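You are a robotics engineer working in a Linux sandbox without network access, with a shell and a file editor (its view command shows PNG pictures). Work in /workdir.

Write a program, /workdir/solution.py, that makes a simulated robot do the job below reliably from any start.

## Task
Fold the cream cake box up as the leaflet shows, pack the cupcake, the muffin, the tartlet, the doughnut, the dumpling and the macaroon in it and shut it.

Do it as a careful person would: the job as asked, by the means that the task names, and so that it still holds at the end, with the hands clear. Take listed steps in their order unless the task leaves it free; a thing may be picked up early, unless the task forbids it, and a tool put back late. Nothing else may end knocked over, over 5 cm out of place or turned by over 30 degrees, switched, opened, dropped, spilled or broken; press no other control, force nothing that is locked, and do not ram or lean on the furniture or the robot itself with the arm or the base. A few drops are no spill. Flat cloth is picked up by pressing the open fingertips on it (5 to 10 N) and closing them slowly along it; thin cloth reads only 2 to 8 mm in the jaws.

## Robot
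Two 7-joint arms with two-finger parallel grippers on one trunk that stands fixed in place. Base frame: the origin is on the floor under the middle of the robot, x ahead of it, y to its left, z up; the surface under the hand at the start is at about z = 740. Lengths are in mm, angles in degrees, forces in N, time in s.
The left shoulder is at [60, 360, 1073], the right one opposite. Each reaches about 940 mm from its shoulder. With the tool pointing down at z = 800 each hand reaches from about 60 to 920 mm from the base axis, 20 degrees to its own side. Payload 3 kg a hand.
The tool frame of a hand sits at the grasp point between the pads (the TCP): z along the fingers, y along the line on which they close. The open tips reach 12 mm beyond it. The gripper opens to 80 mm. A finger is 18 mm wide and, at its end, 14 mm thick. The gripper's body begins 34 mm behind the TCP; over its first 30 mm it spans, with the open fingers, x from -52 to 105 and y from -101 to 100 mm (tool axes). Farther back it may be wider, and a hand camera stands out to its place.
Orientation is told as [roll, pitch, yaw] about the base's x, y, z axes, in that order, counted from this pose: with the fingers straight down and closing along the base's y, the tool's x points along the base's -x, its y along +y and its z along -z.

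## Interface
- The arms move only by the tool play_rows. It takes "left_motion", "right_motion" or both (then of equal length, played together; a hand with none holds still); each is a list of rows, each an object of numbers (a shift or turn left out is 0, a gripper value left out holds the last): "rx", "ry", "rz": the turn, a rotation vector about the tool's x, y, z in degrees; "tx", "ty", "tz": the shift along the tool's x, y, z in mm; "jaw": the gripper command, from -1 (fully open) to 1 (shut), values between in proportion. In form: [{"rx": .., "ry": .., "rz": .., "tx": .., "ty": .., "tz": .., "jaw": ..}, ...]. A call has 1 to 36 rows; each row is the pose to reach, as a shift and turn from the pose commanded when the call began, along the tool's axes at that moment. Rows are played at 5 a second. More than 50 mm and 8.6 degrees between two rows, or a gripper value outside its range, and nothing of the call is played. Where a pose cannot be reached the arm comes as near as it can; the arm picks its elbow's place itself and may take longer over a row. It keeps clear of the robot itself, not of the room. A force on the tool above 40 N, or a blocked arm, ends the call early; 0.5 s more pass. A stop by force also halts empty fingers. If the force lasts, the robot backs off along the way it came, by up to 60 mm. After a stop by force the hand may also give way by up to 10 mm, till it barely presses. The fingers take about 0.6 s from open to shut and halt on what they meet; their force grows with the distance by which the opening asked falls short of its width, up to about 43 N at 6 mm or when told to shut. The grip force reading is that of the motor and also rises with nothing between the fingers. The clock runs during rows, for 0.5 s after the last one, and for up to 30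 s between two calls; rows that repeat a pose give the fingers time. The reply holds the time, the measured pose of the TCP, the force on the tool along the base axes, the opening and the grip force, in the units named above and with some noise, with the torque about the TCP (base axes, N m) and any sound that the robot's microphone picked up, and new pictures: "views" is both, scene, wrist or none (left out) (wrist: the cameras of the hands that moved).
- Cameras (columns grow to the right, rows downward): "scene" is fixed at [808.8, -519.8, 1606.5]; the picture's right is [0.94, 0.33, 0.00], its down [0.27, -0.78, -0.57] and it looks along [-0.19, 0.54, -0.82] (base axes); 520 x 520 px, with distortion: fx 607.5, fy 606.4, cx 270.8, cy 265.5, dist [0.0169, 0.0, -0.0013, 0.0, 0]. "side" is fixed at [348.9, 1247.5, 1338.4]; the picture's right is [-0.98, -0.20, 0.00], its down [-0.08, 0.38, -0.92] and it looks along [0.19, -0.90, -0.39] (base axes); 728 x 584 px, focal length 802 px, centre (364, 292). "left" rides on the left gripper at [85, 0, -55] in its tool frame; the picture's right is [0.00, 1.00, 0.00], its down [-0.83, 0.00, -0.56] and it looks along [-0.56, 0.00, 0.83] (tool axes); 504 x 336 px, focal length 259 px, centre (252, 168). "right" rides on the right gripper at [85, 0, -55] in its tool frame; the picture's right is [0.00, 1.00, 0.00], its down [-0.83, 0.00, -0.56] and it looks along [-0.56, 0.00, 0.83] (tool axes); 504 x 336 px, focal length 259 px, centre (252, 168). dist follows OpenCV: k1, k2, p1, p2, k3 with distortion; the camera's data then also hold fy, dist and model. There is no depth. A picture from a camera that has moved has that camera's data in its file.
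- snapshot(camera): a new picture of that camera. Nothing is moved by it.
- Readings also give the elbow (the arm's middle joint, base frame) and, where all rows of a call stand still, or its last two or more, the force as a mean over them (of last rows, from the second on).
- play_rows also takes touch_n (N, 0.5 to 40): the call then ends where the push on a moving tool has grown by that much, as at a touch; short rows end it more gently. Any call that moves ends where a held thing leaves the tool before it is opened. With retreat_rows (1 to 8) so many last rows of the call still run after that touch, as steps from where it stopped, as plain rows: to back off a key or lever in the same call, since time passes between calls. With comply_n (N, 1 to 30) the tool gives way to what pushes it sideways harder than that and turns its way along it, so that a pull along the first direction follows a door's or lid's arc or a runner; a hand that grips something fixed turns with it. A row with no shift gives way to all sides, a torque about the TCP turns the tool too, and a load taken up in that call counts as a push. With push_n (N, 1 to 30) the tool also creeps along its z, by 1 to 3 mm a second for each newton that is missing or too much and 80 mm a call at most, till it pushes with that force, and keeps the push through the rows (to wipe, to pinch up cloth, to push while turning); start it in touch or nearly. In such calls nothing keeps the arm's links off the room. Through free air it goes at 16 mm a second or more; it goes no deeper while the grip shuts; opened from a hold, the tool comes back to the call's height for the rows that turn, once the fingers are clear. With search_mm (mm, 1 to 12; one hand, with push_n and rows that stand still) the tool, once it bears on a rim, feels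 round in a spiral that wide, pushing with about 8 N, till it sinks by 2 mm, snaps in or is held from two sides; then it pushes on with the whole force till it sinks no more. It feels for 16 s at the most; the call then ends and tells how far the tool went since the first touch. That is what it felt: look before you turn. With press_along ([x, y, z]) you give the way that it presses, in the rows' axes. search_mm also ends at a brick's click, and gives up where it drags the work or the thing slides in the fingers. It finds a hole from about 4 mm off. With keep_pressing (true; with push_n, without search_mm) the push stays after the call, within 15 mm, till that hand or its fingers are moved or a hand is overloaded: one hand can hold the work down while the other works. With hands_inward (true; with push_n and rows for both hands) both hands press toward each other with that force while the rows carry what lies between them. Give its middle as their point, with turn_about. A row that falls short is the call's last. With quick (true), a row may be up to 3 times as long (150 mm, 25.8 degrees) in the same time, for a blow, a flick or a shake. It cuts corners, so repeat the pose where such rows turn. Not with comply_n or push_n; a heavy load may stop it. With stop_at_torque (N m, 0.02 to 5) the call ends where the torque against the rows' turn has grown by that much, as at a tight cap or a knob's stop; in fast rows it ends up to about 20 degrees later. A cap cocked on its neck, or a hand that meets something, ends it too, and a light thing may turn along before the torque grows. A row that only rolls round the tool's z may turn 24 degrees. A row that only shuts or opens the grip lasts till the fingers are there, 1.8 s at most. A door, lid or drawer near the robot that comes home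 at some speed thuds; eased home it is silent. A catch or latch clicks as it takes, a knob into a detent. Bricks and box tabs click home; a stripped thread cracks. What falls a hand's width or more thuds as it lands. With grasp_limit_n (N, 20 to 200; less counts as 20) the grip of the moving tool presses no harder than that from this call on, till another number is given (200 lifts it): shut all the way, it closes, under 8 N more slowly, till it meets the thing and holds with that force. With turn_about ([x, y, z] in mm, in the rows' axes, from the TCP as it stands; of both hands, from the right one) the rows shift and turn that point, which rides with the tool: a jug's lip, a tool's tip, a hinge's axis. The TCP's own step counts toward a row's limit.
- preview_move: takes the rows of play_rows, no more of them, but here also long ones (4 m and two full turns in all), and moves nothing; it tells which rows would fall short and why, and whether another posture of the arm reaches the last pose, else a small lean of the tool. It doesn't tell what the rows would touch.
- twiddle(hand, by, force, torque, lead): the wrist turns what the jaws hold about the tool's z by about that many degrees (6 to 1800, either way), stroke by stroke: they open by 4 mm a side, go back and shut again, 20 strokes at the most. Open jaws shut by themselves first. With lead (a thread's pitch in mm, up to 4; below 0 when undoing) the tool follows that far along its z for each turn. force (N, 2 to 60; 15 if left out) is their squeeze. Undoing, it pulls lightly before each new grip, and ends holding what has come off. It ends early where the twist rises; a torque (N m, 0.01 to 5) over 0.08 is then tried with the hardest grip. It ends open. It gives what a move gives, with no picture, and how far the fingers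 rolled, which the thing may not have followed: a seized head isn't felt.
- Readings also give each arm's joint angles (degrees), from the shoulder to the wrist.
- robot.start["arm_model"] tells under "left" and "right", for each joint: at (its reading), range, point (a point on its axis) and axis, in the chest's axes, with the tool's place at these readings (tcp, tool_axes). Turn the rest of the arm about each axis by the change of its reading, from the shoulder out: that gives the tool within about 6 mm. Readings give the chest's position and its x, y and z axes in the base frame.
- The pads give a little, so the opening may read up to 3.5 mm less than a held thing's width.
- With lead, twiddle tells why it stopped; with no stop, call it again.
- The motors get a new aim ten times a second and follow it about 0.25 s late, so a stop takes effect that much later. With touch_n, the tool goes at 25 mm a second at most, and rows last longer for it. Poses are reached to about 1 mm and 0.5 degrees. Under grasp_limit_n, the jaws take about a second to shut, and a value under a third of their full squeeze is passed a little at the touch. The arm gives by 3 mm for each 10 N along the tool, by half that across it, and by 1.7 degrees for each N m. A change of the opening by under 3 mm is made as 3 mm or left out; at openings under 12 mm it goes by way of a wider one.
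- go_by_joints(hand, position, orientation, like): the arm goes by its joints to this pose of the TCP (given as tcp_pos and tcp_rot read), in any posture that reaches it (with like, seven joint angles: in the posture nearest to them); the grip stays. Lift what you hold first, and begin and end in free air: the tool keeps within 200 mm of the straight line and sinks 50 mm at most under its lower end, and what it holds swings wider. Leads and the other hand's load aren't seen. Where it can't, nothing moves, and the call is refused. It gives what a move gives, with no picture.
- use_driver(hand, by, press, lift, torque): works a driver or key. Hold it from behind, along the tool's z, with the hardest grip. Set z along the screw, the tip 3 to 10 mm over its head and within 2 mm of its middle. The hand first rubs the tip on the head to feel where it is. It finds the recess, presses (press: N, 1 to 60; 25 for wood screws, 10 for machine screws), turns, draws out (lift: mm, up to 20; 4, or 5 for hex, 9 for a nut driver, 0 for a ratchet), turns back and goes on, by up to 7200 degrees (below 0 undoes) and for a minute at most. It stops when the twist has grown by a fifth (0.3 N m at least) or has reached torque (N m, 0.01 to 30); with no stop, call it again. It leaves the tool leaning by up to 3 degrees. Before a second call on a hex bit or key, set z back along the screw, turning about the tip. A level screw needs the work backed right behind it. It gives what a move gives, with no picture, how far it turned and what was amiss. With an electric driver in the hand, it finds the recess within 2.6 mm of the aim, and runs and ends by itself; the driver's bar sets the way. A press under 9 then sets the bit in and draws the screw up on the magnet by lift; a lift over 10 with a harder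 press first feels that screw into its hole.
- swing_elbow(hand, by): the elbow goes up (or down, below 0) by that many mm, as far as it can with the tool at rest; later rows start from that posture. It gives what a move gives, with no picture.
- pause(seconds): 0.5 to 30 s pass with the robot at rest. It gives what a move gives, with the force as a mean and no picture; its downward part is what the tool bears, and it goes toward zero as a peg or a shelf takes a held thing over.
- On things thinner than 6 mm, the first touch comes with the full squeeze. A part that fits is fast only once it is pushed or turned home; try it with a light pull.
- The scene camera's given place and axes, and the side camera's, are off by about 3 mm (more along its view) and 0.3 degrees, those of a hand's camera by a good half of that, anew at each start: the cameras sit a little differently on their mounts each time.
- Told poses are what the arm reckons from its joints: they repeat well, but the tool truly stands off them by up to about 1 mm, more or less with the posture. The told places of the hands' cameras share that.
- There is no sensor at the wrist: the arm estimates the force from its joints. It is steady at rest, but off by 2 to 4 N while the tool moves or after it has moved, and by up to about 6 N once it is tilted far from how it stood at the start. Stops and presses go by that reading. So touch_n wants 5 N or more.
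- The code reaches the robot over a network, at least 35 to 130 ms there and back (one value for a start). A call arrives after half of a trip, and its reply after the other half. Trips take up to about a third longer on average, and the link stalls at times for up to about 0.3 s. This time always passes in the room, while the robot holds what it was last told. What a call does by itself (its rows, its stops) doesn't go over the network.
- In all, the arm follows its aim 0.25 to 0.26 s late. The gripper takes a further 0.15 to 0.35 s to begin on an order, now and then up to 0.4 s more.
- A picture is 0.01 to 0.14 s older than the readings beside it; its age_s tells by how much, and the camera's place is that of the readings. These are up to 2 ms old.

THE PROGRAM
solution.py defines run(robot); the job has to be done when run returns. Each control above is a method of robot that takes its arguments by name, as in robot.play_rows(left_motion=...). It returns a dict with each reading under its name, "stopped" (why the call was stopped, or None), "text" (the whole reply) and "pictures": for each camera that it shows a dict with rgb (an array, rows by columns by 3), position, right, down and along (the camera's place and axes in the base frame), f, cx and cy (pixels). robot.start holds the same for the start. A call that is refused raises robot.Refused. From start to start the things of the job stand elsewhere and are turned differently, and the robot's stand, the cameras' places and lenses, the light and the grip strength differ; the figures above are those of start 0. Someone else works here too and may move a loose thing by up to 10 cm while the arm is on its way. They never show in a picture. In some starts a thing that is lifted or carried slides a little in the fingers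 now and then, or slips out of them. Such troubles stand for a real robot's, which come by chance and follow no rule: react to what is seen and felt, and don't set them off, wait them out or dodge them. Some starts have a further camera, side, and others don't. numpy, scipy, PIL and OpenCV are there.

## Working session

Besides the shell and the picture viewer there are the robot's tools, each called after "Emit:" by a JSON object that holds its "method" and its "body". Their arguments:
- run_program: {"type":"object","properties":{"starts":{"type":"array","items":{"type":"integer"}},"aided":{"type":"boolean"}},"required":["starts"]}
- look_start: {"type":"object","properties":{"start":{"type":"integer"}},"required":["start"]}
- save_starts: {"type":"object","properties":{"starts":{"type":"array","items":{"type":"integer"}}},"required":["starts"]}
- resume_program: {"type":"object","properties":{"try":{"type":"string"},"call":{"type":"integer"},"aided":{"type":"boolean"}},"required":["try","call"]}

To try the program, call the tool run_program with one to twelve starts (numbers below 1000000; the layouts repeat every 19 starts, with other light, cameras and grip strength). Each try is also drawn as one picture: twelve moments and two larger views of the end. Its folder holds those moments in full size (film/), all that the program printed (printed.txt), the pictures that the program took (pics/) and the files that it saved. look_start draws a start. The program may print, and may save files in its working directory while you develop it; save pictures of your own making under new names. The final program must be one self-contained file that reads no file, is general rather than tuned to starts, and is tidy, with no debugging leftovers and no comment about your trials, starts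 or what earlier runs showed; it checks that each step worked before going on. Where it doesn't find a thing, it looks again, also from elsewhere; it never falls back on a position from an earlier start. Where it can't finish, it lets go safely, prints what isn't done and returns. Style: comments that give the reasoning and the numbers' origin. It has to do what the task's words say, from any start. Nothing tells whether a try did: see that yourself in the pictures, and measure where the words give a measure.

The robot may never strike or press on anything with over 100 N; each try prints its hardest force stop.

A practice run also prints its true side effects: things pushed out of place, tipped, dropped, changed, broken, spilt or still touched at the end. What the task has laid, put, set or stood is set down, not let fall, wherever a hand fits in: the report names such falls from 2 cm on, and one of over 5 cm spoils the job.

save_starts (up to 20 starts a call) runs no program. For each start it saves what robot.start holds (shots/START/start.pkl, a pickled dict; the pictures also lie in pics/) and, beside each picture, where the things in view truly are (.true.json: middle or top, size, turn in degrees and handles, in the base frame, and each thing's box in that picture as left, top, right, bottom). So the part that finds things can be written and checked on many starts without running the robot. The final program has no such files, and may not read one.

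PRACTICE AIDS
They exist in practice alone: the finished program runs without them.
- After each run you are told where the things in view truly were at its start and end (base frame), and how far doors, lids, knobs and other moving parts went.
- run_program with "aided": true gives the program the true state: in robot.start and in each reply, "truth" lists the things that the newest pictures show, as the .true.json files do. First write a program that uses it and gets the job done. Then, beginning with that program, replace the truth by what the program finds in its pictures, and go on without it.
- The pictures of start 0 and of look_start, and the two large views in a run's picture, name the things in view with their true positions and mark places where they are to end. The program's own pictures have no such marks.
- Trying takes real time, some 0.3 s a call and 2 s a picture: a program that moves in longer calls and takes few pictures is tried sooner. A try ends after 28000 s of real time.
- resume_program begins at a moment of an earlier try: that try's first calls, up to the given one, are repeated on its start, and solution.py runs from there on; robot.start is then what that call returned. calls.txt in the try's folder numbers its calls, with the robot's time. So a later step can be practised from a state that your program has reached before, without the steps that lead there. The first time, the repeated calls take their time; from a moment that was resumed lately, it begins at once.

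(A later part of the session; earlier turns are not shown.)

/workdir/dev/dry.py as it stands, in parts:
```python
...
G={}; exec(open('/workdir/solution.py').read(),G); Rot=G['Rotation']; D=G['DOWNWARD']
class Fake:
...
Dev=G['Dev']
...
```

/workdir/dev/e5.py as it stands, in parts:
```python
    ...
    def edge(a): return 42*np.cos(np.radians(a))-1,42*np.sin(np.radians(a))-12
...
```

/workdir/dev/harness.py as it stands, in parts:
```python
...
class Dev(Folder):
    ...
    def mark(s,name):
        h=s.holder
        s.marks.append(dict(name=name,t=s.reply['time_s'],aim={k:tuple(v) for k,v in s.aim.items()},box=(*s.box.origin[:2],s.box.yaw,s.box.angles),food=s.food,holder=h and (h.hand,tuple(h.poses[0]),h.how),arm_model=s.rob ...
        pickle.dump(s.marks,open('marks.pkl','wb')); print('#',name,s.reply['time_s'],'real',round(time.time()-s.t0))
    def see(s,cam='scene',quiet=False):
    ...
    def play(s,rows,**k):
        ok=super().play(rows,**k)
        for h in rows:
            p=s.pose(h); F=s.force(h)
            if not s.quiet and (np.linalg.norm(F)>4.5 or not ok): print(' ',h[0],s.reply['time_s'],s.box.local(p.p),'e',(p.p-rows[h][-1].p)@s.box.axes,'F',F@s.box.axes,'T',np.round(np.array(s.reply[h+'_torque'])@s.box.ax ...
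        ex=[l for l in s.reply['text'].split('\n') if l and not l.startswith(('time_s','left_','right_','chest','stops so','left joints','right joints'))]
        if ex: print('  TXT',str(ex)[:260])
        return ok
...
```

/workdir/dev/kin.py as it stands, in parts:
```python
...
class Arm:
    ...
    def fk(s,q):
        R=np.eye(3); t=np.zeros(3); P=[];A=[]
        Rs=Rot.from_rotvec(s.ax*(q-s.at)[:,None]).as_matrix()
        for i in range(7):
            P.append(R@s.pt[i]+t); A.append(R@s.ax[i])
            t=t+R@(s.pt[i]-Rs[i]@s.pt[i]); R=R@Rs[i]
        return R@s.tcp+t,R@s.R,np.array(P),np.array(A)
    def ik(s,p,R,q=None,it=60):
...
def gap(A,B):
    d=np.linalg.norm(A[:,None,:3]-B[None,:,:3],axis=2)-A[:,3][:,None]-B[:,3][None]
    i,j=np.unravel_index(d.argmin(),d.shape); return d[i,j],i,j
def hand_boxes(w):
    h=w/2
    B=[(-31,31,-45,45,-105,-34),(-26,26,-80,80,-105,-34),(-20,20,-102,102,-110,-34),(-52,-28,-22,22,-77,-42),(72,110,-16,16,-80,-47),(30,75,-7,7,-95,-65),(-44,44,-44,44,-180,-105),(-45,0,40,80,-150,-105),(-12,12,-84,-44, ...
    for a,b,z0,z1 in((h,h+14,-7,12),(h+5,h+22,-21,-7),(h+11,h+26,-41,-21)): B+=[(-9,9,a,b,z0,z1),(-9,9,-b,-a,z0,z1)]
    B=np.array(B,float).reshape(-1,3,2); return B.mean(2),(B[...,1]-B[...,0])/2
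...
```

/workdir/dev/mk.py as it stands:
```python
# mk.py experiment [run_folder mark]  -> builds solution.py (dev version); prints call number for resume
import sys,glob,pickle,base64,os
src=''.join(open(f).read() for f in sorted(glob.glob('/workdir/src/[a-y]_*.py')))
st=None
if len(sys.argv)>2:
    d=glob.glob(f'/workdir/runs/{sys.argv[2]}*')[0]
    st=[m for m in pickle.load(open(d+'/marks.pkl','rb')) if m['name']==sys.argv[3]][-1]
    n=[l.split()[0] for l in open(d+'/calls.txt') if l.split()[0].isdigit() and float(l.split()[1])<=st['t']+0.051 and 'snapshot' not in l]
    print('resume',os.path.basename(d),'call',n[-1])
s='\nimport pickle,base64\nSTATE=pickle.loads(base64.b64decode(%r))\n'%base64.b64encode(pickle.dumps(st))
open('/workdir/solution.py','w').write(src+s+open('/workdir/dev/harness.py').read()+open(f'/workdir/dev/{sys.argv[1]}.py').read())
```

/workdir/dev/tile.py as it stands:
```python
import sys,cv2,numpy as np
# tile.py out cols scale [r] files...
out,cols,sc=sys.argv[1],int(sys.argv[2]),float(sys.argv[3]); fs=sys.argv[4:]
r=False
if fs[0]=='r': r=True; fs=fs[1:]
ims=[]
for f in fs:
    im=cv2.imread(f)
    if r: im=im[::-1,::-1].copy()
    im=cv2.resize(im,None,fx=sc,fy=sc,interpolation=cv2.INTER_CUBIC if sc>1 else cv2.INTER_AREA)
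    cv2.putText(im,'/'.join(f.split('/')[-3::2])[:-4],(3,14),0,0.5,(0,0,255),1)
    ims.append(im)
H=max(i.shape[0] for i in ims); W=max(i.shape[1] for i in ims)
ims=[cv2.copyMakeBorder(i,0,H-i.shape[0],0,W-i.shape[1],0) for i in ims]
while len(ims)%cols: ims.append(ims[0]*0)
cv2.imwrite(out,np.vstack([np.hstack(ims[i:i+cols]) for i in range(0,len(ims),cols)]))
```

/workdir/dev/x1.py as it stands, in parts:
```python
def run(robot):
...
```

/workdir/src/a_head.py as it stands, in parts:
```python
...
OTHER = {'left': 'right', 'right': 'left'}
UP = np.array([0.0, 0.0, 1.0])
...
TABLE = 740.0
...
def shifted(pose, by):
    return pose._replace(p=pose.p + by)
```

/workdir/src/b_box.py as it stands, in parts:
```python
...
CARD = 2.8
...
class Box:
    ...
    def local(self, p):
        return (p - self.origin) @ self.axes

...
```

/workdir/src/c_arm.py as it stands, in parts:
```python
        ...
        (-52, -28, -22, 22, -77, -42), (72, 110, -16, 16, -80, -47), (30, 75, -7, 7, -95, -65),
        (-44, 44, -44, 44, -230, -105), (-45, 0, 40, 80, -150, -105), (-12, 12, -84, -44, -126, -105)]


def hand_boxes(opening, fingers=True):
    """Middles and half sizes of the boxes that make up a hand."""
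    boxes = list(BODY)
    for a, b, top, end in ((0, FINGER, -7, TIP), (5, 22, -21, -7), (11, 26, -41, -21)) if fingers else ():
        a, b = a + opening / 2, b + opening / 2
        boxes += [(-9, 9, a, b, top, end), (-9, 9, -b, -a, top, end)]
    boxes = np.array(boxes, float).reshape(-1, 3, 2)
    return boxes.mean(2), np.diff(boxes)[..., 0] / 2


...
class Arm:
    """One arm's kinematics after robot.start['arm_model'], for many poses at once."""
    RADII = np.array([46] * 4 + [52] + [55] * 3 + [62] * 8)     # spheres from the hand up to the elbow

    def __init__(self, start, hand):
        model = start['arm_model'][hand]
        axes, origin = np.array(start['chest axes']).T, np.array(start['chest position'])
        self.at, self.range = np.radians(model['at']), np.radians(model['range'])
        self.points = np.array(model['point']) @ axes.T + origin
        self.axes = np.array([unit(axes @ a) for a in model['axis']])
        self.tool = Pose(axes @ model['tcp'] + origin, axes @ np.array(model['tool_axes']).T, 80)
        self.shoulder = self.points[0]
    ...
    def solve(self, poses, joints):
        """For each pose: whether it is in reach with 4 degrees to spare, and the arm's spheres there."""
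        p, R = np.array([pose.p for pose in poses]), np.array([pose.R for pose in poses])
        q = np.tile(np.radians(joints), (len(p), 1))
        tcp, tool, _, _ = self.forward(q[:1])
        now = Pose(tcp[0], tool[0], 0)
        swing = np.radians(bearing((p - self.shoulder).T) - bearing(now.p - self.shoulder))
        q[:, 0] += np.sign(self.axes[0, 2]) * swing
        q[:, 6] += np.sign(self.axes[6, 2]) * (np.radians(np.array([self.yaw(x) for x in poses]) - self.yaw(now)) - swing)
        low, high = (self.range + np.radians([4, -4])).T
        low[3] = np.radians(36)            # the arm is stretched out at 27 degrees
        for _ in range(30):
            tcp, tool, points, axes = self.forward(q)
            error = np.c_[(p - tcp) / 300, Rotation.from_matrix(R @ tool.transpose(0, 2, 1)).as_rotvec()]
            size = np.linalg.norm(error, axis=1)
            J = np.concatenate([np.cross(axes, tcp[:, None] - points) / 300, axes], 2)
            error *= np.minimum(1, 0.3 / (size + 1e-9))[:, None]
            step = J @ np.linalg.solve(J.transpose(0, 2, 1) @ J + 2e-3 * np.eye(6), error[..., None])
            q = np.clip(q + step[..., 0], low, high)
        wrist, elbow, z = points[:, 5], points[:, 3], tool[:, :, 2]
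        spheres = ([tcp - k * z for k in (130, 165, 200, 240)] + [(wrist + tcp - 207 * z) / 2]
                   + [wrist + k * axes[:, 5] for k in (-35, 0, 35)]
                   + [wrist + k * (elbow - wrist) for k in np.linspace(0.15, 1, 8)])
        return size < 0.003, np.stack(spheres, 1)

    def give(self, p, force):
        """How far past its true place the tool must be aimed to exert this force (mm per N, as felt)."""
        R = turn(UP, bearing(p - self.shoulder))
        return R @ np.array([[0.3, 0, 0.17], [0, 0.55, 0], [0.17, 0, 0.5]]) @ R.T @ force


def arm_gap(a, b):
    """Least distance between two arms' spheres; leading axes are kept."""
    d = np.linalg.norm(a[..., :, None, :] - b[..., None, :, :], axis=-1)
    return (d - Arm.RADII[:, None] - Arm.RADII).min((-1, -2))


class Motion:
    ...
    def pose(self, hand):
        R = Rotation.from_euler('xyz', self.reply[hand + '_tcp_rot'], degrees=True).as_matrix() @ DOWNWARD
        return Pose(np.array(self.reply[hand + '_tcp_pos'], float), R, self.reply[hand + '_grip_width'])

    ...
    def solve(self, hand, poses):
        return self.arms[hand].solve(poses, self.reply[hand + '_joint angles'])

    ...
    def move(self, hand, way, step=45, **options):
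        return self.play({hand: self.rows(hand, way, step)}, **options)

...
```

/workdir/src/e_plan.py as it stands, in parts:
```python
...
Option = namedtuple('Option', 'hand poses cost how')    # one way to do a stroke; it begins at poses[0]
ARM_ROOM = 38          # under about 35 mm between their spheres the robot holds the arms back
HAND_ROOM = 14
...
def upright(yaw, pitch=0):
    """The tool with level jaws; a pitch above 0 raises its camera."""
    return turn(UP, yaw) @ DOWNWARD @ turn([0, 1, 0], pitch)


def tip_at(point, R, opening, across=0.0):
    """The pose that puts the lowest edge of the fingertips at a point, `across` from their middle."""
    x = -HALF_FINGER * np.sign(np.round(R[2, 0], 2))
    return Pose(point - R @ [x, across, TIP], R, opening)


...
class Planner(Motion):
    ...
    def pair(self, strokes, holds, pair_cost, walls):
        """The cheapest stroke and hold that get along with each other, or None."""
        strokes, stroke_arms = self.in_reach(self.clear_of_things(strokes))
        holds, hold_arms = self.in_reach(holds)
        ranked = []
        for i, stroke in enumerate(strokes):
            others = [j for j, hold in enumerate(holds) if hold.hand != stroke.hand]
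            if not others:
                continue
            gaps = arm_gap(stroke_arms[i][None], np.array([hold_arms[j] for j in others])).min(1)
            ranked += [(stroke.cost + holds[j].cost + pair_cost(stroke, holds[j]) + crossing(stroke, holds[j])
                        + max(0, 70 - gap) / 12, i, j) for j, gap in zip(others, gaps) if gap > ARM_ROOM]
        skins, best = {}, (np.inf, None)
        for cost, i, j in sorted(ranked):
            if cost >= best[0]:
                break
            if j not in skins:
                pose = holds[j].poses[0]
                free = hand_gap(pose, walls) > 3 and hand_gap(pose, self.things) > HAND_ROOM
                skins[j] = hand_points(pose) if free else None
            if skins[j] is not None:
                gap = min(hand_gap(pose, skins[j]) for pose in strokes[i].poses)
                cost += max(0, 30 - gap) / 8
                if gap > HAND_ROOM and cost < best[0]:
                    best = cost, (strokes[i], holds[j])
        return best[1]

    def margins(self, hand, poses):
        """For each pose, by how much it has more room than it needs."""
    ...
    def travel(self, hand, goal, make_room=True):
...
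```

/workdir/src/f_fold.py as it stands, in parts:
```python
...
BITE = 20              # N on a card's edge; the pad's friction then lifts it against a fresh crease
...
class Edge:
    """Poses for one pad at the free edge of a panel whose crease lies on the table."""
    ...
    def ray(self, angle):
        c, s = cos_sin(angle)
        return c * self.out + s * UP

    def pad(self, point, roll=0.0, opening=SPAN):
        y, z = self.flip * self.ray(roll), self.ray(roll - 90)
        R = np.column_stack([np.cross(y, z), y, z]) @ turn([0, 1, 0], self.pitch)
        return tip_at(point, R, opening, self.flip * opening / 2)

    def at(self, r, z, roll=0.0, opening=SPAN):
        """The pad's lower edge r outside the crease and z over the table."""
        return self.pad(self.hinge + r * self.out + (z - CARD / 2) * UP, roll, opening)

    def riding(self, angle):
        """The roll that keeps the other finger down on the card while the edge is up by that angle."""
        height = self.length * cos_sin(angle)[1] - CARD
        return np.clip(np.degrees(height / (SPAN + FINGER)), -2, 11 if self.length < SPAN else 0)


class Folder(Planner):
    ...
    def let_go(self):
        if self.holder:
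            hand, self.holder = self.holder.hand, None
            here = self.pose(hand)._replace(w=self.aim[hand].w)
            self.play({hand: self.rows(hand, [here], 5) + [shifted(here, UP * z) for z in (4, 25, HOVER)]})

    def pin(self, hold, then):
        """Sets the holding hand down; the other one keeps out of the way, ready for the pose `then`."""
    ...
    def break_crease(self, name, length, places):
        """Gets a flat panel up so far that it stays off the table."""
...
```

```bash
cd /workdir && python3 dev/tile.py dev/a.png 2 1 runs/031_start0/film/1[01]*.png; cat > /tmp/dbg.py <<'EOF'
import sys; sys.argv=['x']
exec(open('/workdir/dev/dry.py').read())
globals().update({k:v for k,v in G.items() if k not in('wrap','print')})
ro=Dev.route
def route(s,h,g):
    r=ro(s,h,g); m=s.margins(h,r[1]); A=s.solve(h,r[1])[1]; B=s.solve(OTHER[h],[s.pose(OTHER[h])])[1]
    for p,x,a in zip(r[1],m,A):
        d=np.linalg.norm(a[:,None]-B[0],axis=2); print(h,s.box.local(p.p),round(x),np.unravel_index(d.argmin(),d.shape),round(d.min()))
    print(s.box.local(B[0]))
    if h=='right': raise SystemExit
    return r
Dev.route=route
run(Fake(0))
EOF
python3 /tmp/dbg.py | tail -38
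```

```text
 [-423.3 -459.8  621.2]
 [-466.9 -461.3  640.3]
 [-510.6 -462.7  659.3]]
right [ -66.3 -415.7  295.3] 46 (np.int64(0), np.int64(5)) 532
right [ -69.5 -383.3  295.3] 46 (np.int64(0), np.int64(5)) 508
right [ -72.7 -351.   295.3] 46 (np.int64(0), np.int64(5)) 484
right [ -75.9 -318.6  295.3] 46 (np.int64(0), np.int64(5)) 461
right [ -79.2 -286.2  295.3] 46 (np.int64(0), np.int64(10)) 439
right [ -82.4 -253.9  295.3] 46 (np.int64(0), np.int64(11)) 411
right [ -85.6 -221.5  295.3] 46 (np.int64(0), np.int64(11)) 382
right [ -88.8 -189.1  295.3] 46 (np.int64(0), np.int64(11)) 354
right [ -92.  -156.7  295.3] 46 (np.int64(0), np.int64(11)) 326
right [ -95.2 -124.4  295.3] 46 (np.int64(0), np.int64(11)) 299
right [-98.4 -92.  295.3] 46 (np.int64(0), np.int64(12)) 271
right [-101.6  -59.6  295.3] 46 (np.int64(0), np.int64(12)) 242
right [-104.8  -27.3  295.3] 46 (np.int64(0), np.int64(12)) 214
right [-108.     5.1  295.3] 41 (np.int64(0), np.int64(12)) 187
right [-108.     5.1  251.4] 28 (np.int64(0), np.int64(12)) 174
right [-108.     5.1  207.6] 25 (np.int64(0), np.int64(11)) 171
right [-108.     5.1  163.7] 28 (np.int64(0), np.int64(11)) 174
right [-108.     5.1  119.8] 36 (np.int64(1), np.int64(11)) 185
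right [-108.     5.1   75.9] 16 (np.int64(2), np.int64(11)) 196
[[ 150.3   53.4  111.6]
 [ 170.3   53.4  140.3]
 [ 190.4   53.4  169. ]
 [ 213.4   53.4  201.7]
 [ 159.5   64.   199.2]
 [ 117.6   40.6  228.5]
 [ 124.5   74.6  223.7]
 [ 131.4  108.6  218.8]
 [  75.6   89.9  252.8]
 [  36.   102.2  276.4]
 [  -3.5  114.6  299.9]
 [ -43.1  127.   323.5]
 [ -82.7  139.4  347.1]
 [-122.3  151.7  370.6]
 [-161.9  164.1  394.2]
 [-201.4  176.5  417.8]]
```

View /workdir/dev/a.png

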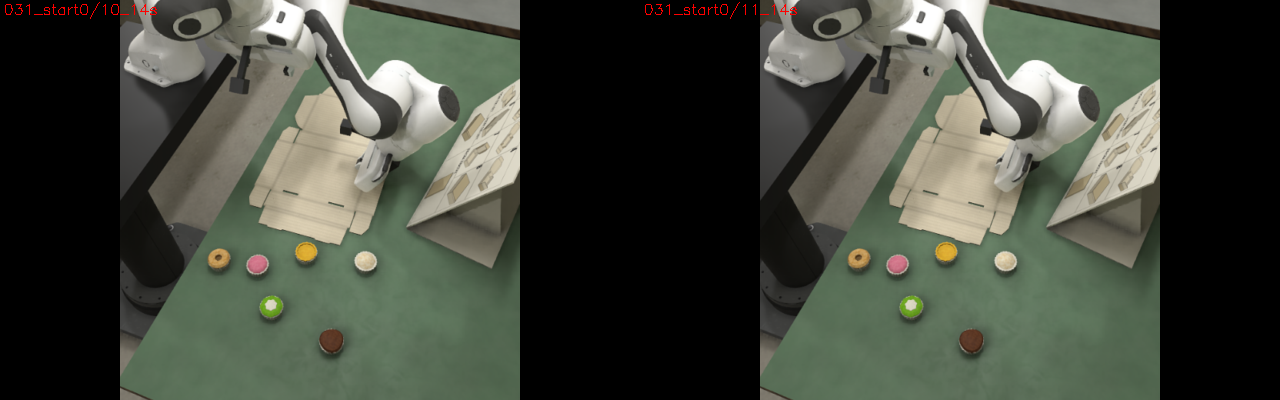

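```bash
cd /workdir && cat > /tmp/fit.py <<'EOF'
import pickle,re,numpy as np
exec(open('/workdir/dev/kin.py').read()); exec(open('/workdir/dev/lib0.py').read())
D=pickle.load(open('/workdir/runs/029_start4/prev.pkl','rb')); st=pickle.load(open('/workdir/shots/4/start.pkl','rb'))
A={h:Arm(st,h) for h in('left','right')}
def sph(h,q):
    t,R,P,X=A[h].fk(q); W=P[5]; L=-X[5]; f=X[4]*np.sign(X[4]@(W-P[3])); z=R[:,2]
    S=[(t-k*z,46) for k in(140,175,210,245)]+[((W+t-207*z)/2,46)]+[(W-f*a+L*b,r) for a,b,r in((0,-9,50),(0,35,50),(0,82,50),(50,95,32),(95,88,30),(140,80,30),(180,50,42),(220,0,56),(280,0,56),(330,0,56))]+[(P[3]+X[3]*k,55) for k in(-60,0,60)]
    return np.array([np.r_[a,b] for a,b in S]),t,R
def hd(t,R,S):
    c,r=hand_boxes(80); d=abs(((S[:,:3]-t)@R)[:,None]-c)-r; d=np.linalg.norm(np.maximum(d,0),axis=2)-S[:,3:]; i,j=np.unravel_index(d.argmin(),d.shape); return round(d[i,j]),int(i),int(j)
out=[]
for last,P,txt in D:
    m=[int(x) for x in re.findall(r'row (\d+)[^:()]*: the arm would meet',txt)]
    ql=np.radians(last['left_joint angles']); q=np.radians(last['right_joint angles']); a=sph('left',ql)
    k=m[0] if m else None
    if not k and 'every' not in txt: continue
    for i,p in enumerate(P):
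        q,e=A['right'].ik(p[0],p[1],q)
        if k and i==k-1: break
    b=sph('right',q); g=gap(a[0],b[0])
    out.append((bool(k),min(g[0],hd(*b[1:],a[0])[0],hd(*a[1:],b[0])[0]).__round__(),[int(x) for x in g],hd(*b[1:],a[0]),hd(*a[1:],b[0])))
for o in sorted(out): print(o)
EOF
python3 /tmp/fit.py
```

```text
(False, -43, [6, 7, 3], (10, 0, 2), (-43, 0, 4))
(False, -30, [-30, 7, 7], (-1, 0, 2), (38, 0, 3))
(False, -30, [-4, 7, 5], (-20, 0, 2), (-30, 0, 2))
(False, -30, [43, 7, 3], (46, 7, 6), (-30, 0, 4))
(False, -25, [3, 7, 2], (-17, 0, 2), (-25, 0, 4))
(False, -21, [2, 7, 2], (-11, 0, 2), (-21, 0, 4))
(False, -20, [40, 7, 2], (1, 0, 2), (-20, 0, 4))
(False, -19, [7, 7, 2], (5, 7, 6), (-19, 0, 4))
(False, -18, [-17, 7, 5], (-18, 0, 2), (-14, 0, 2))
(False, -15, [7, 7, 3], (-15, 0, 2), (14, 0, 3))
(False, -11, [20, 7, 3], (-11, 0, 2), (25, 0, 3))
(False, -3, [58, 7, 1], (-3, 0, 2), (5, 0, 4))
(False, -2, [26, 7, 2], (27, 7, 6), (-2, 0, 4))
(False, -1, [27, 7, 2], (-1, 0, 2), (38, 0, 3))
(False, 1, [27, 7, 5], (44, 0, 3), (1, 0, 4))
(False, 16, [83, 7, 0], (16, 0, 2), (62, 0, 3))
(False, 19, [64, 6, 5], (24, 6, 7), (19, 0, 4))
(False, 30, [44, 7, 5], (30, 0, 1), (62, 0, 3))
(False, 40, [40, 7, 5], (53, 0, 1), (57, 0, 3))
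(True, -73, [-73, 7, 5], (-5, 7, 6), (7, 0, 4))
(True, -35, [-6, 7, 3], (-21, 0, 2), (-35, 0, 4))
(True, -27, [-5, 7, 4], (3, 7, 6), (-27, 0, 2))
(True, -26, [-4, 7, 3], (-12, 0, 2), (-26, 0, 2))
(True, -21, [7, 7, 5], (-21, 0, 2), (18, 0, 8))
(True, -20, [-4, 7, 2], (-20, 0, 2), (8, 0, 1))
(True, -13, [-1, 7, 3], (-3, 0, 1), (-13, 0, 1))
(True, -11, [-11, 7, 3], (2, 0, 2), (23, 0, 2))
(True, -10, [-1, 7, 2], (-10, 0, 2), (0, 0, 4))
(True, -8, [-8, 8, 3], (0, 7, 6), (63, 0, 4))
(True, -8, [7, 6, 1], (-8, 5, 7), (56, 0, 6))
(True, -7, [-1, 7, 2], (-7, 6, 6), (45, 0, 1))
(True, -6, [-5, 7, 7], (24, 6, 6), (35, 0, 4))
(True, -6, [-1, 7, 3], (20, 7, 6), (-6, 0, 4))
(True, -5, [-4, 7, 3], (8, 7, 6), (26, 0, 1))
(True, -5, [8, 6, 2], (-5, 6, 6), (35, 0, 2))
(True, -4, [-3, 7, 2], (6, 7, 6), (7, 0, 4))
(True, -4, [-1, 7, 2], (-4, 6, 6), (6, 0, 4))
(True, -3, [-2, 7, 2], (14, 7, 6), (37, 0, 3))
(True, -3, [-2, 7, 3], (13, 6, 6), (23, 0, 1))
(True, -3, [-1, 7, 3], (-3, 0, 2), (14, 0, 3))
(True, -2, [-1, 7, 3], (0, 0, 2), (20, 0, 3))
(True, 0, [0, 8, 3], (20, 0, 4), (19, 0, 4))
(True, 0, [34, 6, 1], (0, 5, 2), (53, 0, 2))
(True, 3, [2, 7, 2], (20, 7, 6), (19, 0, 3))
(True, 4, [5, 7, 5], (9, 0, 1), (4, 0, 2))
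(True, 237, [278, 6, 0], (237, 7, 2), (268, 0, 2))
```

```bash
cd /workdir
python3 - <<'EOF'
p='/workdir/src/c_arm.py'; s=open(p).read()
s=s.replace("    RADII = np.array([46] * 4 + [52] + [55] * 3 + [62] * 8)     # spheres from the hand up to the elbow\n","")
a=s.index("        wrist, elbow, z = "); b=s.index("        return size <")
s=s[:a]+'''        wrist, elbow = points[:, 5], points[:, 3]
        back = axes[:, 4] * np.sign((axes[:, 4] * (elbow - wrist)).sum(1))[:, None]
        spheres = ([tcp + tool @ ball[:3] for ball in HAND_BALLS]
                   + [wrist + a * back - b * axes[:, 5] for a, b, _ in FOREARM_BALLS]
                   + [elbow + k * axes[:, 3] for k in (-50, 50)])
'''+s[b:]
s=s.replace('''    return (d - Arm.RADII[:, None] - Arm.RADII).min((-1, -2))''','''    d[..., :9, :9] = np.inf                # hand against hand is left to the finer boxes
    return (d - RADII[:, None] - RADII).min((-1, -2))''')
s=s.replace('''

def hand_boxes''','''# The whole arm as spheres: on the hand (x, y, z, radius), on the forearm, which bulges to one
# side (back from the wrist, sideways, radius), and two at the elbow.
HAND_BALLS = np.array([(0, y, -72, 42) for y in (-72, -25, 25, 72)] + [(90, 0, -63, 28), (0, -45, -10, 28), (0, 45, -10, 28)]
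                      + [(0, 0, z, 47) for z in (-140, -175, -210, -245)])
FOREARM_BALLS = np.array([(0, -9, 52), (0, 35, 52), (0, 82, 50), (50, 95, 34), (95, 88, 32), (140, 80, 32),
                          (180, 50, 44), (220, 0, 56), (275, 0, 56), (330, 0, 56)])
RADII = np.r_[HAND_BALLS[:, 3], FOREARM_BALLS[:, 2], 62, 62]


def hand_boxes''',1).replace("-126, -105)]# The whole","-126, -105)]\n# The whole")
open(p,'w').write(s)
p='/workdir/src/e_plan.py'; s=open(p).read()
s=s.replace("ARM_ROOM = 38          # under about 35 mm between their spheres the robot holds the arms back","ARM_ROOM = 22          # the elbows' places are foreseen only roughly").replace("max(0, 70 - gap) / 12","max(0, 60 - gap) / 12")
open(p,'w').write(s)
EOF
python3 dev/mk.py x1 && time python3 dev/dry.py 0
```

```text
===== 0
  PAIR ('left', -90, 0) [0, -1, 0] hold ('right', -90, 35) (80, -52) 6.5 s
# left break 23.4 real 7
  PAIR ('right', -90, 10) [-50, 1, 10] hold ('left', -60, -17) (-80, 18) 6.1 s
# right break 42.2 real 14
  PAIR ('right', 0, 0) ['right side', 42, -50] hold ('left', -60, -17) (-80, 18) 6.0 s
# right side 56.6 real 20
  PAIR ('left', -90, 0) ['left side', 42, -25] hold ('right', 0, 0) (80, -52) 9.3 s
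# left side 78.8 real 29
  PAIR ('right', 0, 0) [] hold ('left', -90, 0) (-80, 145) 6.2 s
# left front 95.8 real 36
  PAIR ('right', 0, 0) [] hold ('left', -90, 0) (-80, 145) 6.1 s
# right front 107.2 real 42
  PAIR ('left', -90, -12) [] hold ('right', -60, 20) (0, -52) 2.9 s
# right back 129.8 real 45
  PAIR ('left', -90, 0) [] hold ('right', 120, -17) (0, -52) 6.3 s
# left back 155.2 real 52
real	0m52.176s
user	0m45.457s
sys	0m6.895s
```

Emit:
{"method": "run_program", "body": {"starts": [0], "aided": true}}

```text
start 0: the program crashed; ended at 63 s after 40 calls; force stops 0; side effects: order box is still touched; picture: runs/032_start0/film.png
truly, at the start (base frame, mm): cream cake box middle [572.0, 117.0, 741.0], turned 1.0 degrees; cupcake middle [590.0, -228.0, 754.0], turned -3.0 degrees; cream cake box inside top [572.0, 119.0, 743.0], turned 1.0 degrees; muffin middle [720.0, -254.0, 755.0], turned -153.0 degrees; tartlet middle [611.0, -96.0, 752.0], turned 5.0 degrees; doughnut middle [448.0, -168.0, 754.0], turned 89.0 degrees; dumpling middle [528.0, -154.0, 755.0], turned -11.0 degrees; macaroon middle [733.0, -76.0, 755.0], turned 81.0 degrees; cream cake box left side middle [452.0, 115.0, 741.0], turned to 0.0 degrees (shut 90.0, open 0.0); cream cake box back wall middle [570.0, 215.0, 741.0], turned to -0.0 degrees (shut 90.0, open 0.0); cream cake box left back ear middle [450.0, 212.0, 741.0], turned to 0.0 degrees (shut 90.0, open 0.0); cream cake box front wall middle [574.0, 19.0, 741.0], turned to -0.0 degrees (shut 90.0, open 0.0); cream cake box left front ear middle [454.0, 14.0, 741.0], turned to -0.0 degrees (shut 90.0, open 0.0); cream cake box lid middle [569.0, 308.0, 741.0], turned to 0.0 degrees (shut 90.0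, open 0.0); cream cake box left lid wing middle [458.0, 309.0, 741.0], turned to 0.0 degrees (shut 90.0, open 0.0); cream cake box wall top middle [575.0, -6.0, 741.0], turned to -0.0 degrees (shut 90.0, open 0.0)
truly, at the end (base frame, mm): cream cake box middle [589.0, 118.0, 741.0], turned -3.0 degrees; cupcake middle [590.0, -228.0, 754.0], turned -3.0 degrees; cream cake box inside top [590.0, 120.0, 743.0], turned -3.0 degrees; muffin middle [720.0, -254.0, 755.0], turned -153.0 degrees; tartlet middle [611.0, -96.0, 752.0], turned 5.0 degrees; doughnut middle [448.0, -168.0, 754.0], turned 89.0 degrees; dumpling middle [528.0, -154.0, 755.0], turned -11.0 degrees; macaroon middle [733.0, -76.0, 755.0], turned 81.0 degrees; cream cake box left side middle [469.0, 126.0, 744.0], turned to 6.8 degrees (shut 90.0, open 0.0); cream cake box right front ear middle [704.0, 11.0, 742.0], turned to 0.0 degrees (shut 90.0, open 0.0); cream cake box right side middle [710.0, 111.0, 742.0], turned to 0.0 degrees (shut 90.0, open 0.0); cream cake box front wall middle [584.0, 20.0, 742.0], turned to 0.0 degrees (shut 90.0, open 0.0); cream cake box wall top middle [582.0, -5.0, 742.0], turned to -0.0 degrees (shut 90.0, open 0.0); cream cake box left front ear middle [463.0, 25.0, 744.0], turned to 0.0 degrees (shut 90.0, open 0.0); cream cake box left back ear middle [475.0, 223.0, 744.0], turned to 0.0 degrees (shut 90.0, open 0.0); cream cake box inner wall middle [581.0, -29.0, 742.0], turned to -0.0 degrees (shut 90.0, open 0.0)
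truly, parts that move: cream cake box left side turns from 90 (shut) to 0 (open) degrees: 0 at the start, 0 to 6.8 on the way, 6.8 at the end; cream cake box back wall turns from 90 (shut) to 0 (open) degrees: -0 at the start, -0 to -0 on the way, -0 at the end; cream cake box left back ear turns from 90 (shut) to 0 (open) degrees: 0 at the start, 0 to 0 on the way, 0 at the end; cream cake box front wall turns from 90 (shut) to 0 (open) degrees: -0 at the start, -0 to -0 on the way, 0 at the end; cream cake box left front ear turns from 90 (shut) to 0 (open) degrees: -0 at the start, -0 to -0 on the way, 0 at the end; cream cake box lid turns from 90 (shut) to 0 (open) degrees: 0 at the start, 0 to 0 on the way, 0 at the end; cream cake box left lid wing turns from 90 (shut) to 0 (open) degrees: 0 at the start, 0 to 0 on the way, 0 at the end; cream cake box wall top turns from 90 (shut) to 0 (open) degrees: -0 at the start, -0 to -0 on the way, -0 at the end
 T [ 1. -2.  0.] w 76.8 | oF [ 2.5  2.7 20.5]
   SEE left {} [[578.0, 116.0, 741.0], 0.0, 0] 10
   SEE left {} [[578.0, 116.0, 741.0], 0.0, 0] 10
  l 30.5 [-108.8   -0.4   14. ] e [-0.4 -0.4  2.3] F [-0.2  3.2  5. ] T [-1. -0. -0.] w 75.8 | oF [ 4.5  1.8 20.3]
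  l 32.0 [-103.4   -0.4   14.1] e [-3.  -0.4  0.1] F [-6.8 -0.6  2.3] T [-0. -0.  0.] w 76.8 | oF [ 4.5  1.1 20.5]
  l 33.2 [-102.2    1.3   14.6] e [-5.4  0.9 -2. ] F [-11.5   1.7  -0.9] T [ 1. -0.  0.] w 77.4 | oF [ 5.5  2.1 19.7]
   SEE left {} [[582.0, 117.0, 741.0], -1.0, 0] 10
   SEE left {} [[582.0, 117.0, 741.0], -1.0, 0] 10
  l 39.2 [-108.2   -0.2   14.1] e [ 0.2 -0.2  2.4] F [0.7 2.1 4.7] T [1. 1. 0.] w 75.8 | oF [ 5.2  0.7 20.1]
  l 40.7 [-104.3   -0.5   14.2] e [-3.9 -0.5  0.1] F [-9.9  1.7  1.1] T [-1. -2.  2.] w 76.8 | oF [ 5.6  0.9 19.9]
  l 41.6 [-103.3    0.2   14.7] e [-5.5 -0.1 -2. ] F [-12.4   2.6  -1. ] T [ 0.  0. -0.] w 77.4 | oF [ 6.2  1.1 19.7]
   SEE left {} [[584.0, 117.0, 741.0], -2.0, 0] 10
   SEE left {} [[584.0, 117.0, 741.0], -2.0, 0] 10
  l 47.6 [-108.1   -0.6   13.9] e [ 0.2 -0.6  2.2] F [-2.1  1.7  7. ] T [-0. -2.  0.] w 76.2 | oF [ 6.   0.3 20.1]
  l 49.1 [-103.4   -0.3   14.2] e [-3.  -0.3  0.3] F [-9.1  0.8  3.8] T [-0. -4. -2.] w 76.5 | oF [ 6.   0.3 20. ]
  l 50.3 [-102.     1.4   14.6] e [-5.1  1.2 -1.9] F [-12.6   2.9   1.3] T [-1. -1. -3.] w 77.4 | oF [ 7.2  0.8 19.7]
   SEE left {'left side': 1.7} [[588.0, 118.0, 741.0], -3.0, 0] 10
   SEE left {} [[587.0, 118.0, 741.0], -3.0, 0] 10
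  l 56.3 [-108.2   -0.7   13.8] e [ 0.2 -0.7  2.1] F [-0.9  2.1  4.8] T [-2. -0.  1.] w 75.8 | oF [ 6.1 -0.5 20.1]
  l 57.8 [-103.3   -0.6   14.1] e [-2.9 -0.6  0.3] F [-8.3 -1.8  4.7] T [ 3. -3. -0.] w 76.5 | oF [ 6.5 -0.2 19.9]
  l 59.0 [-102.1    0.8   14.4] e [-5.1  0.6 -2. ] F [-13.8   2.5   2.5] T [ 1. -2. -2.] w 77.4 | oF [ 7.3  0.3 19.5]
   SEE left {'left side': 6.8} [[590.0, 118.0, 741.0], -3.0, 0] 10
   SEE left {} [[589.0, 118.0, 741.0], -3.0, 0] 10
Traceback (most recent call last):
  File "solution.py", line 729, in run
    d.break_crease(s+' side',42,P); d.mark(s+' break')
    ~~~~~~~~~~~~~~^^^^^^^^^^^^^^^^
  File "solution.py", line 606, in break_crease
    raise GiveUp(f'the {name} does not come up')
<run_path>.GiveUp: the left side does not come up
```

```bash
cd /workdir && cat > dev/x2.py <<'EOF'
class D2(Dev):
    def lift_edge(self, hand, edge):
        self.mark('ready')
        arm, length, roll = self.arms[hand], edge.length, edge.riding(0)
        self.play({hand: [edge.at(length + 5, z, roll) for z in (35, 12, 5, 3, 1.5, 0, -1.5)]})
        ground = self.pose(hand).p[2] - edge.at(length, 0, roll).p[2]
        line = self.pose(OTHER[hand]).p - edge.hinge - length * edge.out
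        slant = 0.7 * (line / -(line @ edge.out) + edge.out) * [1, 1, 0]
        def dep(): return (edge.at(length, 0, roll).p - self.pose(hand).p) @ edge.out
        def pressed(angle, force):
            point = edge.hinge + (length - depth - force/15) * edge.ray(angle) + (ground - CARD / 2) * UP
            pose = edge.pad(point, edge.riding(angle))
            return shifted(pose, arm.give(pose.p, force * (slant - edge.ray(angle))))
        self.move(hand, [edge.at(length -3, ground, roll)], 2); depth=dep()
        self.move(hand, [pressed(0, 0.8 * BITE)], 2); depth=dep(); h0=self.pose(OTHER[hand]).p
        for a,k in ((0, 1), (4,1),(8, 1), (12, 1), (17, 1), (23, 1), (30, 0.9), (37, 0.7)):
            self.play({hand:[pressed(a,k*BITE)]}); P=self.pose(hand)
            B=P.p+P.R@[0,edge.flip*P.w/2,12]; A=P.p+P.R@[0,-edge.flip*(P.w/2+14),12]
            print('     a',a,'pad r %.1f z %.1f  A z %.1f'%((B-edge.hinge)@edge.out,B[2]-TABLE-ground,A[2]-TABLE-ground),'holder',self.pose(OTHER[hand]).p-h0); self.see(hand)
        raise SystemExit
def run(robot):
    d=D2(robot); d.see()
    d.break_crease('left side',42,(-50,-25,0,25,50))
EOF
python3 dev/mk.py x2
```

```text
(no output)
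```

Emit:
{"method": "run_program", "body": {"starts": [0], "aided": true}}

```text
start 0: the program ran to its end; ended at 31 s after 24 calls; force stops 0; side effects: order box is still touched; picture: runs/033_start0/film.png
truly, at the start (base frame, mm): cream cake box middle [572.0, 117.0, 741.0], turned 1.0 degrees; cupcake middle [590.0, -228.0, 754.0], turned -3.0 degrees; cream cake box inside top [572.0, 119.0, 743.0], turned 1.0 degrees; muffin middle [720.0, -254.0, 755.0], turned -153.0 degrees; tartlet middle [611.0, -96.0, 752.0], turned 5.0 degrees; doughnut middle [448.0, -168.0, 754.0], turned 89.0 degrees; dumpling middle [528.0, -154.0, 755.0], turned -11.0 degrees; macaroon middle [733.0, -76.0, 755.0], turned 81.0 degrees; cream cake box left side middle [452.0, 115.0, 741.0], turned to 0.0 degrees (shut 90.0, open 0.0); cream cake box back wall middle [570.0, 215.0, 741.0], turned to -0.0 degrees (shut 90.0, open 0.0); cream cake box left back ear middle [450.0, 212.0, 741.0], turned to 0.0 degrees (shut 90.0, open 0.0); cream cake box front wall middle [574.0, 19.0, 741.0], turned to -0.0 degrees (shut 90.0, open 0.0); cream cake box left front ear middle [454.0, 14.0, 741.0], turned to -0.0 degrees (shut 90.0, open 0.0); cream cake box lid middle [569.0, 308.0, 741.0], turned to 0.0 degrees (shut 90.0, open 0.0); cream cake box left lid wing middle [458.0, 309.0, 741.0], turned to 0.0 degrees (shut 90.0, open 0.0); cream cake box wall top middle [575.0, -6.0, 741.0], turned to -0.0 degrees (shut 90.0, open 0.0)
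truly, at the end (base frame, mm): cream cake box middle [578.0, 117.0, 741.0], turned 0.0 degrees; cupcake middle [590.0, -228.0, 754.0], turned -3.0 degrees; cream cake box inside top [578.0, 118.0, 743.0], turned 0.0 degrees; muffin middle [720.0, -254.0, 755.0], turned -153.0 degrees; tartlet middle [611.0, -96.0, 752.0], turned 5.0 degrees; doughnut middle [448.0, -168.0, 754.0], turned 89.0 degrees; dumpling middle [528.0, -154.0, 755.0], turned -11.0 degrees; macaroon middle [733.0, -76.0, 755.0], turned 81.0 degrees; cream cake box left side middle [457.0, 117.0, 742.0], turned to 0.1 degrees (shut 90.0, open 0.0); cream cake box right front ear middle [698.0, 16.0, 742.0], turned to 0.0 degrees (shut 90.0, open 0.0); cream cake box right side middle [699.0, 116.0, 742.0], turned to 0.0 degrees (shut 90.0, open 0.0); cream cake box front wall middle [578.0, 18.0, 742.0], turned to 0.0 degrees (shut 90.0, open 0.0); cream cake box left front ear middle [457.0, 17.0, 742.0], turned to 0.0 degrees (shut 90.0, open 0.0); cream cake box left back ear middle [458.0, 215.0, 742.0], turned to 0.0 degrees (shut 90.0, open 0.0); cream cake box wall top middle [577.0, -6.0, 742.0], turned to -0.0 degrees (shut 90.0, open 0.0); cream cake box inner wall middle [577.0, -31.0, 742.0], turned to -0.0 degrees (shut 90.0, open 0.0)
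truly, parts that move: cream cake box left side turns from 90 (shut) to 0 (open) degrees: 0 at the start, 0 to 11 on the way, 0.1 at the end; cream cake box back wall turns from 90 (shut) to 0 (open) degrees: -0 at the start, -0 to -0 on the way, 0 at the end; cream cake box left back ear turns from 90 (shut) to 0 (open) degrees: 0 at the start, 0 to 0 on the way, 0 at the end; cream cake box front wall turns from 90 (shut) to 0 (open) degrees: -0 at the start, -0 to -0 on the way, 0 at the end; cream cake box left front ear turns from 90 (shut) to 0 (open) degrees: -0 at the start, -0 to -0 on the way, 0 at the end; cream cake box lid turns from 90 (shut) to 0 (open) degrees: 0 at the start, 0 to 0 on the way, 0 at the end; cream cake box left lid wing turns from 90 (shut) to 0 (open) degrees: 0 at the start, 0 to 0 on the way, 0 at the end; cream cake box wall top turns from 90 (shut) to 0 (open) degrees: -0 at the start, -0 to -0 on the way, -0 at the end
   SEE scene {} [[572.0, 117.0, 741.0], 1.0, 0] 10
  PAIR ('left', -90, 0) [0, -1, 0] hold ('right', -90, 35) (80, -52) 6.3 s
  r 15.1 [ 79.8 -52.2  16.8] e [ 3.3  1.9 11.7] F [ 1.5  3.5 22.7] T [ 0. -1.  3.] w 0.0 | oF [-0.1  0.2 -0.8]
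   SEE left {} [[572.0, 117.0, 741.0], 1.0, 0] 10
# ready 19.5 real 27
  l 21.5 [-108.8    0.1   14.1] e [-0.4  0.1  2.4] F [0.7 1.9 5.3] T [ 2. -1.  0.] w 75.8 | oF [ 1.6  3.5 22.7]
  l 23.0 [-103.1   -0.    14. ] e [-2.7 -0.  -0.1] F [-7.2  3.8  3. ] T [-3. -3.  2.] w 76.5 | oF [ 1.6  3.1 22.9]
  l 24.1 [-101.1    1.3   15. ] e [-4.7  0.7 -1.6] F [-10.6   3.5   1.2] T [-2. -1. -1.] w 77.1 | oF [ 2.8  2.3 21.7]
  l 24.9 [-97.4   1.5  15.4] e [-4.6  0.9 -1.9] F [-11.8   4.5   0.9] T [-0. -2. -2.] w 77.1 | oF [ 4.1  1.1 20.6]
     a 0 pad r 36.7 z 1.6  A z 3.7 holder [ 1.1 -1.4 -0.2]
   SEE left {'left side': 2.1} [[578.0, 117.0, 741.0], 0.0, 0] 10
  l 25.7 [-102.7   -0.3   16.1] e [-4.2  0.6 -1.9] F [-12.3   2.5   0.7] T [ 0. -2. -2.] w 77.1 | oF [ 4.5  0.7 20.6]
     a 4 pad r 36.3 z 3.5  A z 2.7 holder [ 1.1 -1.4 -0.2]
   SEE left {'left side': 4.8} [[578.0, 116.0, 742.0], 0.0, 0] 10
  l 26.5 [-102.2    0.9   17.4] e [-4.1  0.6 -1.3] F [-10.3   2.3  -0.5] T [ 1. -2. -3.] w 77.1 | oF [ 4.8  1.5 20.2]
     a 8 pad r 36.2 z 6.1  A z 2.3 holder [ 1.2 -1.4 -0.2]
   SEE left {'left side': 8.2} [[578.0, 117.0, 742.0], 0.0, 0] 10
  l 27.3 [-101.6    0.    18.7] e [-4.   0.6 -0.7] F [-11.4   1.    1.2] T [ 1. -4. -2.] w 76.8 | oF [ 4.9  1.4 20.3]
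     a 12 pad r 35.7 z 8.5  A z 2.2 holder [ 1.2 -1.4 -0.2]
   SEE left {'left side': 11.0} [[578.0, 117.0, 741.0], 0.0, 0] 10
     a 17 pad r 31.2 z 12.0  A z 2.7 holder [ 1.3 -1.5 -0.2]
   SEE left {'left side': 0.1} [[578.0, 117.0, 741.0], 0.0, 0] 10
  l 29.0 [-96.1  -0.7  22.4] e [-0.4 -0.3  1.3] F [-3.6  2.9  5.1] T [ 0. -5.  2.] w 75.8 | oF [ 4.4  1.5 20.7]
     a 23 pad r 30.4 z 15.3  A z 1.9 holder [ 1.3 -1.5 -0.2]
   SEE left {} [[578.0, 117.0, 741.0], 0.0, 0] 10
     a 30 pad r 29.5 z 18.9  A z 2.2 holder [ 1.2 -1.5 -0.2]
   SEE left {} [[578.0, 117.0, 741.0], 0.0, 0] 10
     a 37 pad r 28.7 z 21.8  A z 4.6 holder [ 1.2 -1.5 -0.2]
   SEE left {} [[578.0, 117.0, 741.0], 0.0, 0] 10
```

```bash
cd /workdir && head -14 runs/033*/printed.txt; python3 dev/tile.py dev/a.png 3 1.2 runs/033*/pics/*left.png
```

```text
   SEE scene {} [[572.0, 117.0, 741.0], 1.0, 0] 10
  PAIR ('left', -90, 0) [0, -1, 0] hold ('right', -90, 35) (80, -52) 6.3 s
  r 15.1 [ 79.8 -52.2  16.8] e [ 3.3  1.9 11.7] F [ 1.5  3.5 22.7] T [ 0. -1.  3.] w 0.0 | oF [-0.1  0.2 -0.8]
   SEE left {} [[572.0, 117.0, 741.0], 1.0, 0] 10
# ready 19.5 real 27
  l 21.5 [-108.8    0.1   14.1] e [-0.4  0.1  2.4] F [0.7 1.9 5.3] T [ 2. -1.  0.] w 75.8 | oF [ 1.6  3.5 22.7]
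  l 23.0 [-103.1   -0.    14. ] e [-2.7 -0.  -0.1] F [-7.2  3.8  3. ] T [-3. -3.  2.] w 76.5 | oF [ 1.6  3.1 22.9]
  l 24.1 [-101.1    1.3   15. ] e [-4.7  0.7 -1.6] F [-10.6   3.5   1.2] T [-2. -1. -1.] w 77.1 | oF [ 2.8  2.3 21.7]
  l 24.9 [-97.4   1.5  15.4] e [-4.6  0.9 -1.9] F [-11.8   4.5   0.9] T [-0. -2. -2.] w 77.1 | oF [ 4.1  1.1 20.6]
     a 0 pad r 36.7 z 1.6  A z 3.7 holder [ 1.1 -1.4 -0.2]
   SEE left {'left side': 2.1} [[578.0, 117.0, 741.0], 0.0, 0] 10
  l 25.7 [-102.7   -0.3   16.1] e [-4.2  0.6 -1.9] F [-12.3   2.5   0.7] T [ 0. -2. -2.] w 77.1 | oF [ 4.5  0.7 20.6]
     a 4 pad r 36.3 z 3.5  A z 2.7 holder [ 1.1 -1.4 -0.2]
   SEE left {'left side': 4.8} [[578.0, 116.0, 742.0], 0.0, 0] 10
```

```bash
cd /workdir && cat > dev/x2.py <<'EOF'
def run(robot):
    d=Dev(robot); X=d.box; e=Edge(X,'left side',42,0,-1,0); U=X.axes[:,0]
    def slide(mm):
        d.move('right',[shifted(d.aim['right'],U*mm)],2); d.see('left')
    print('free drag'); slide(-6); slide(-6); slide(-6)
    e=Edge(d.box,'left side',42,0,-1,0)
    d.play({'left':[e.at(45,z,-3) for z in (35,12,5,3,1.5,0)]})
    print('against stop'); slide(-8); slide(-8); slide(-8); slide(-8)
    d.move('left',[e.at(48,3,-3),e.at(48,30,-3),shifted(e.at(48,40,-3),X.axes@[-60,120,0])]); d.let_go(); d.see('left'); X=d.box
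    print('vertical')
    d.pin(Option('right',[tip_at(X.point(70,-30,CARD),upright(X.yaw,0),0)],0,0),None)
    slide(6); slide(6); slide(6); slide(-12); slide(-12)
    e=Edge(d.box,'left side',42,0,-1,-10); d.travel('left',e.at(45,50,-3),False)
    d.play({'left':[e.at(45,z,-3) for z in (35,12,5,3,1.5,0)]})
    print('against stop'); slide(-8); slide(-8); slide(-8)
EOF
python3 dev/mk.py x2 033 ready
```

```text
resume 033_start0 call 4
```

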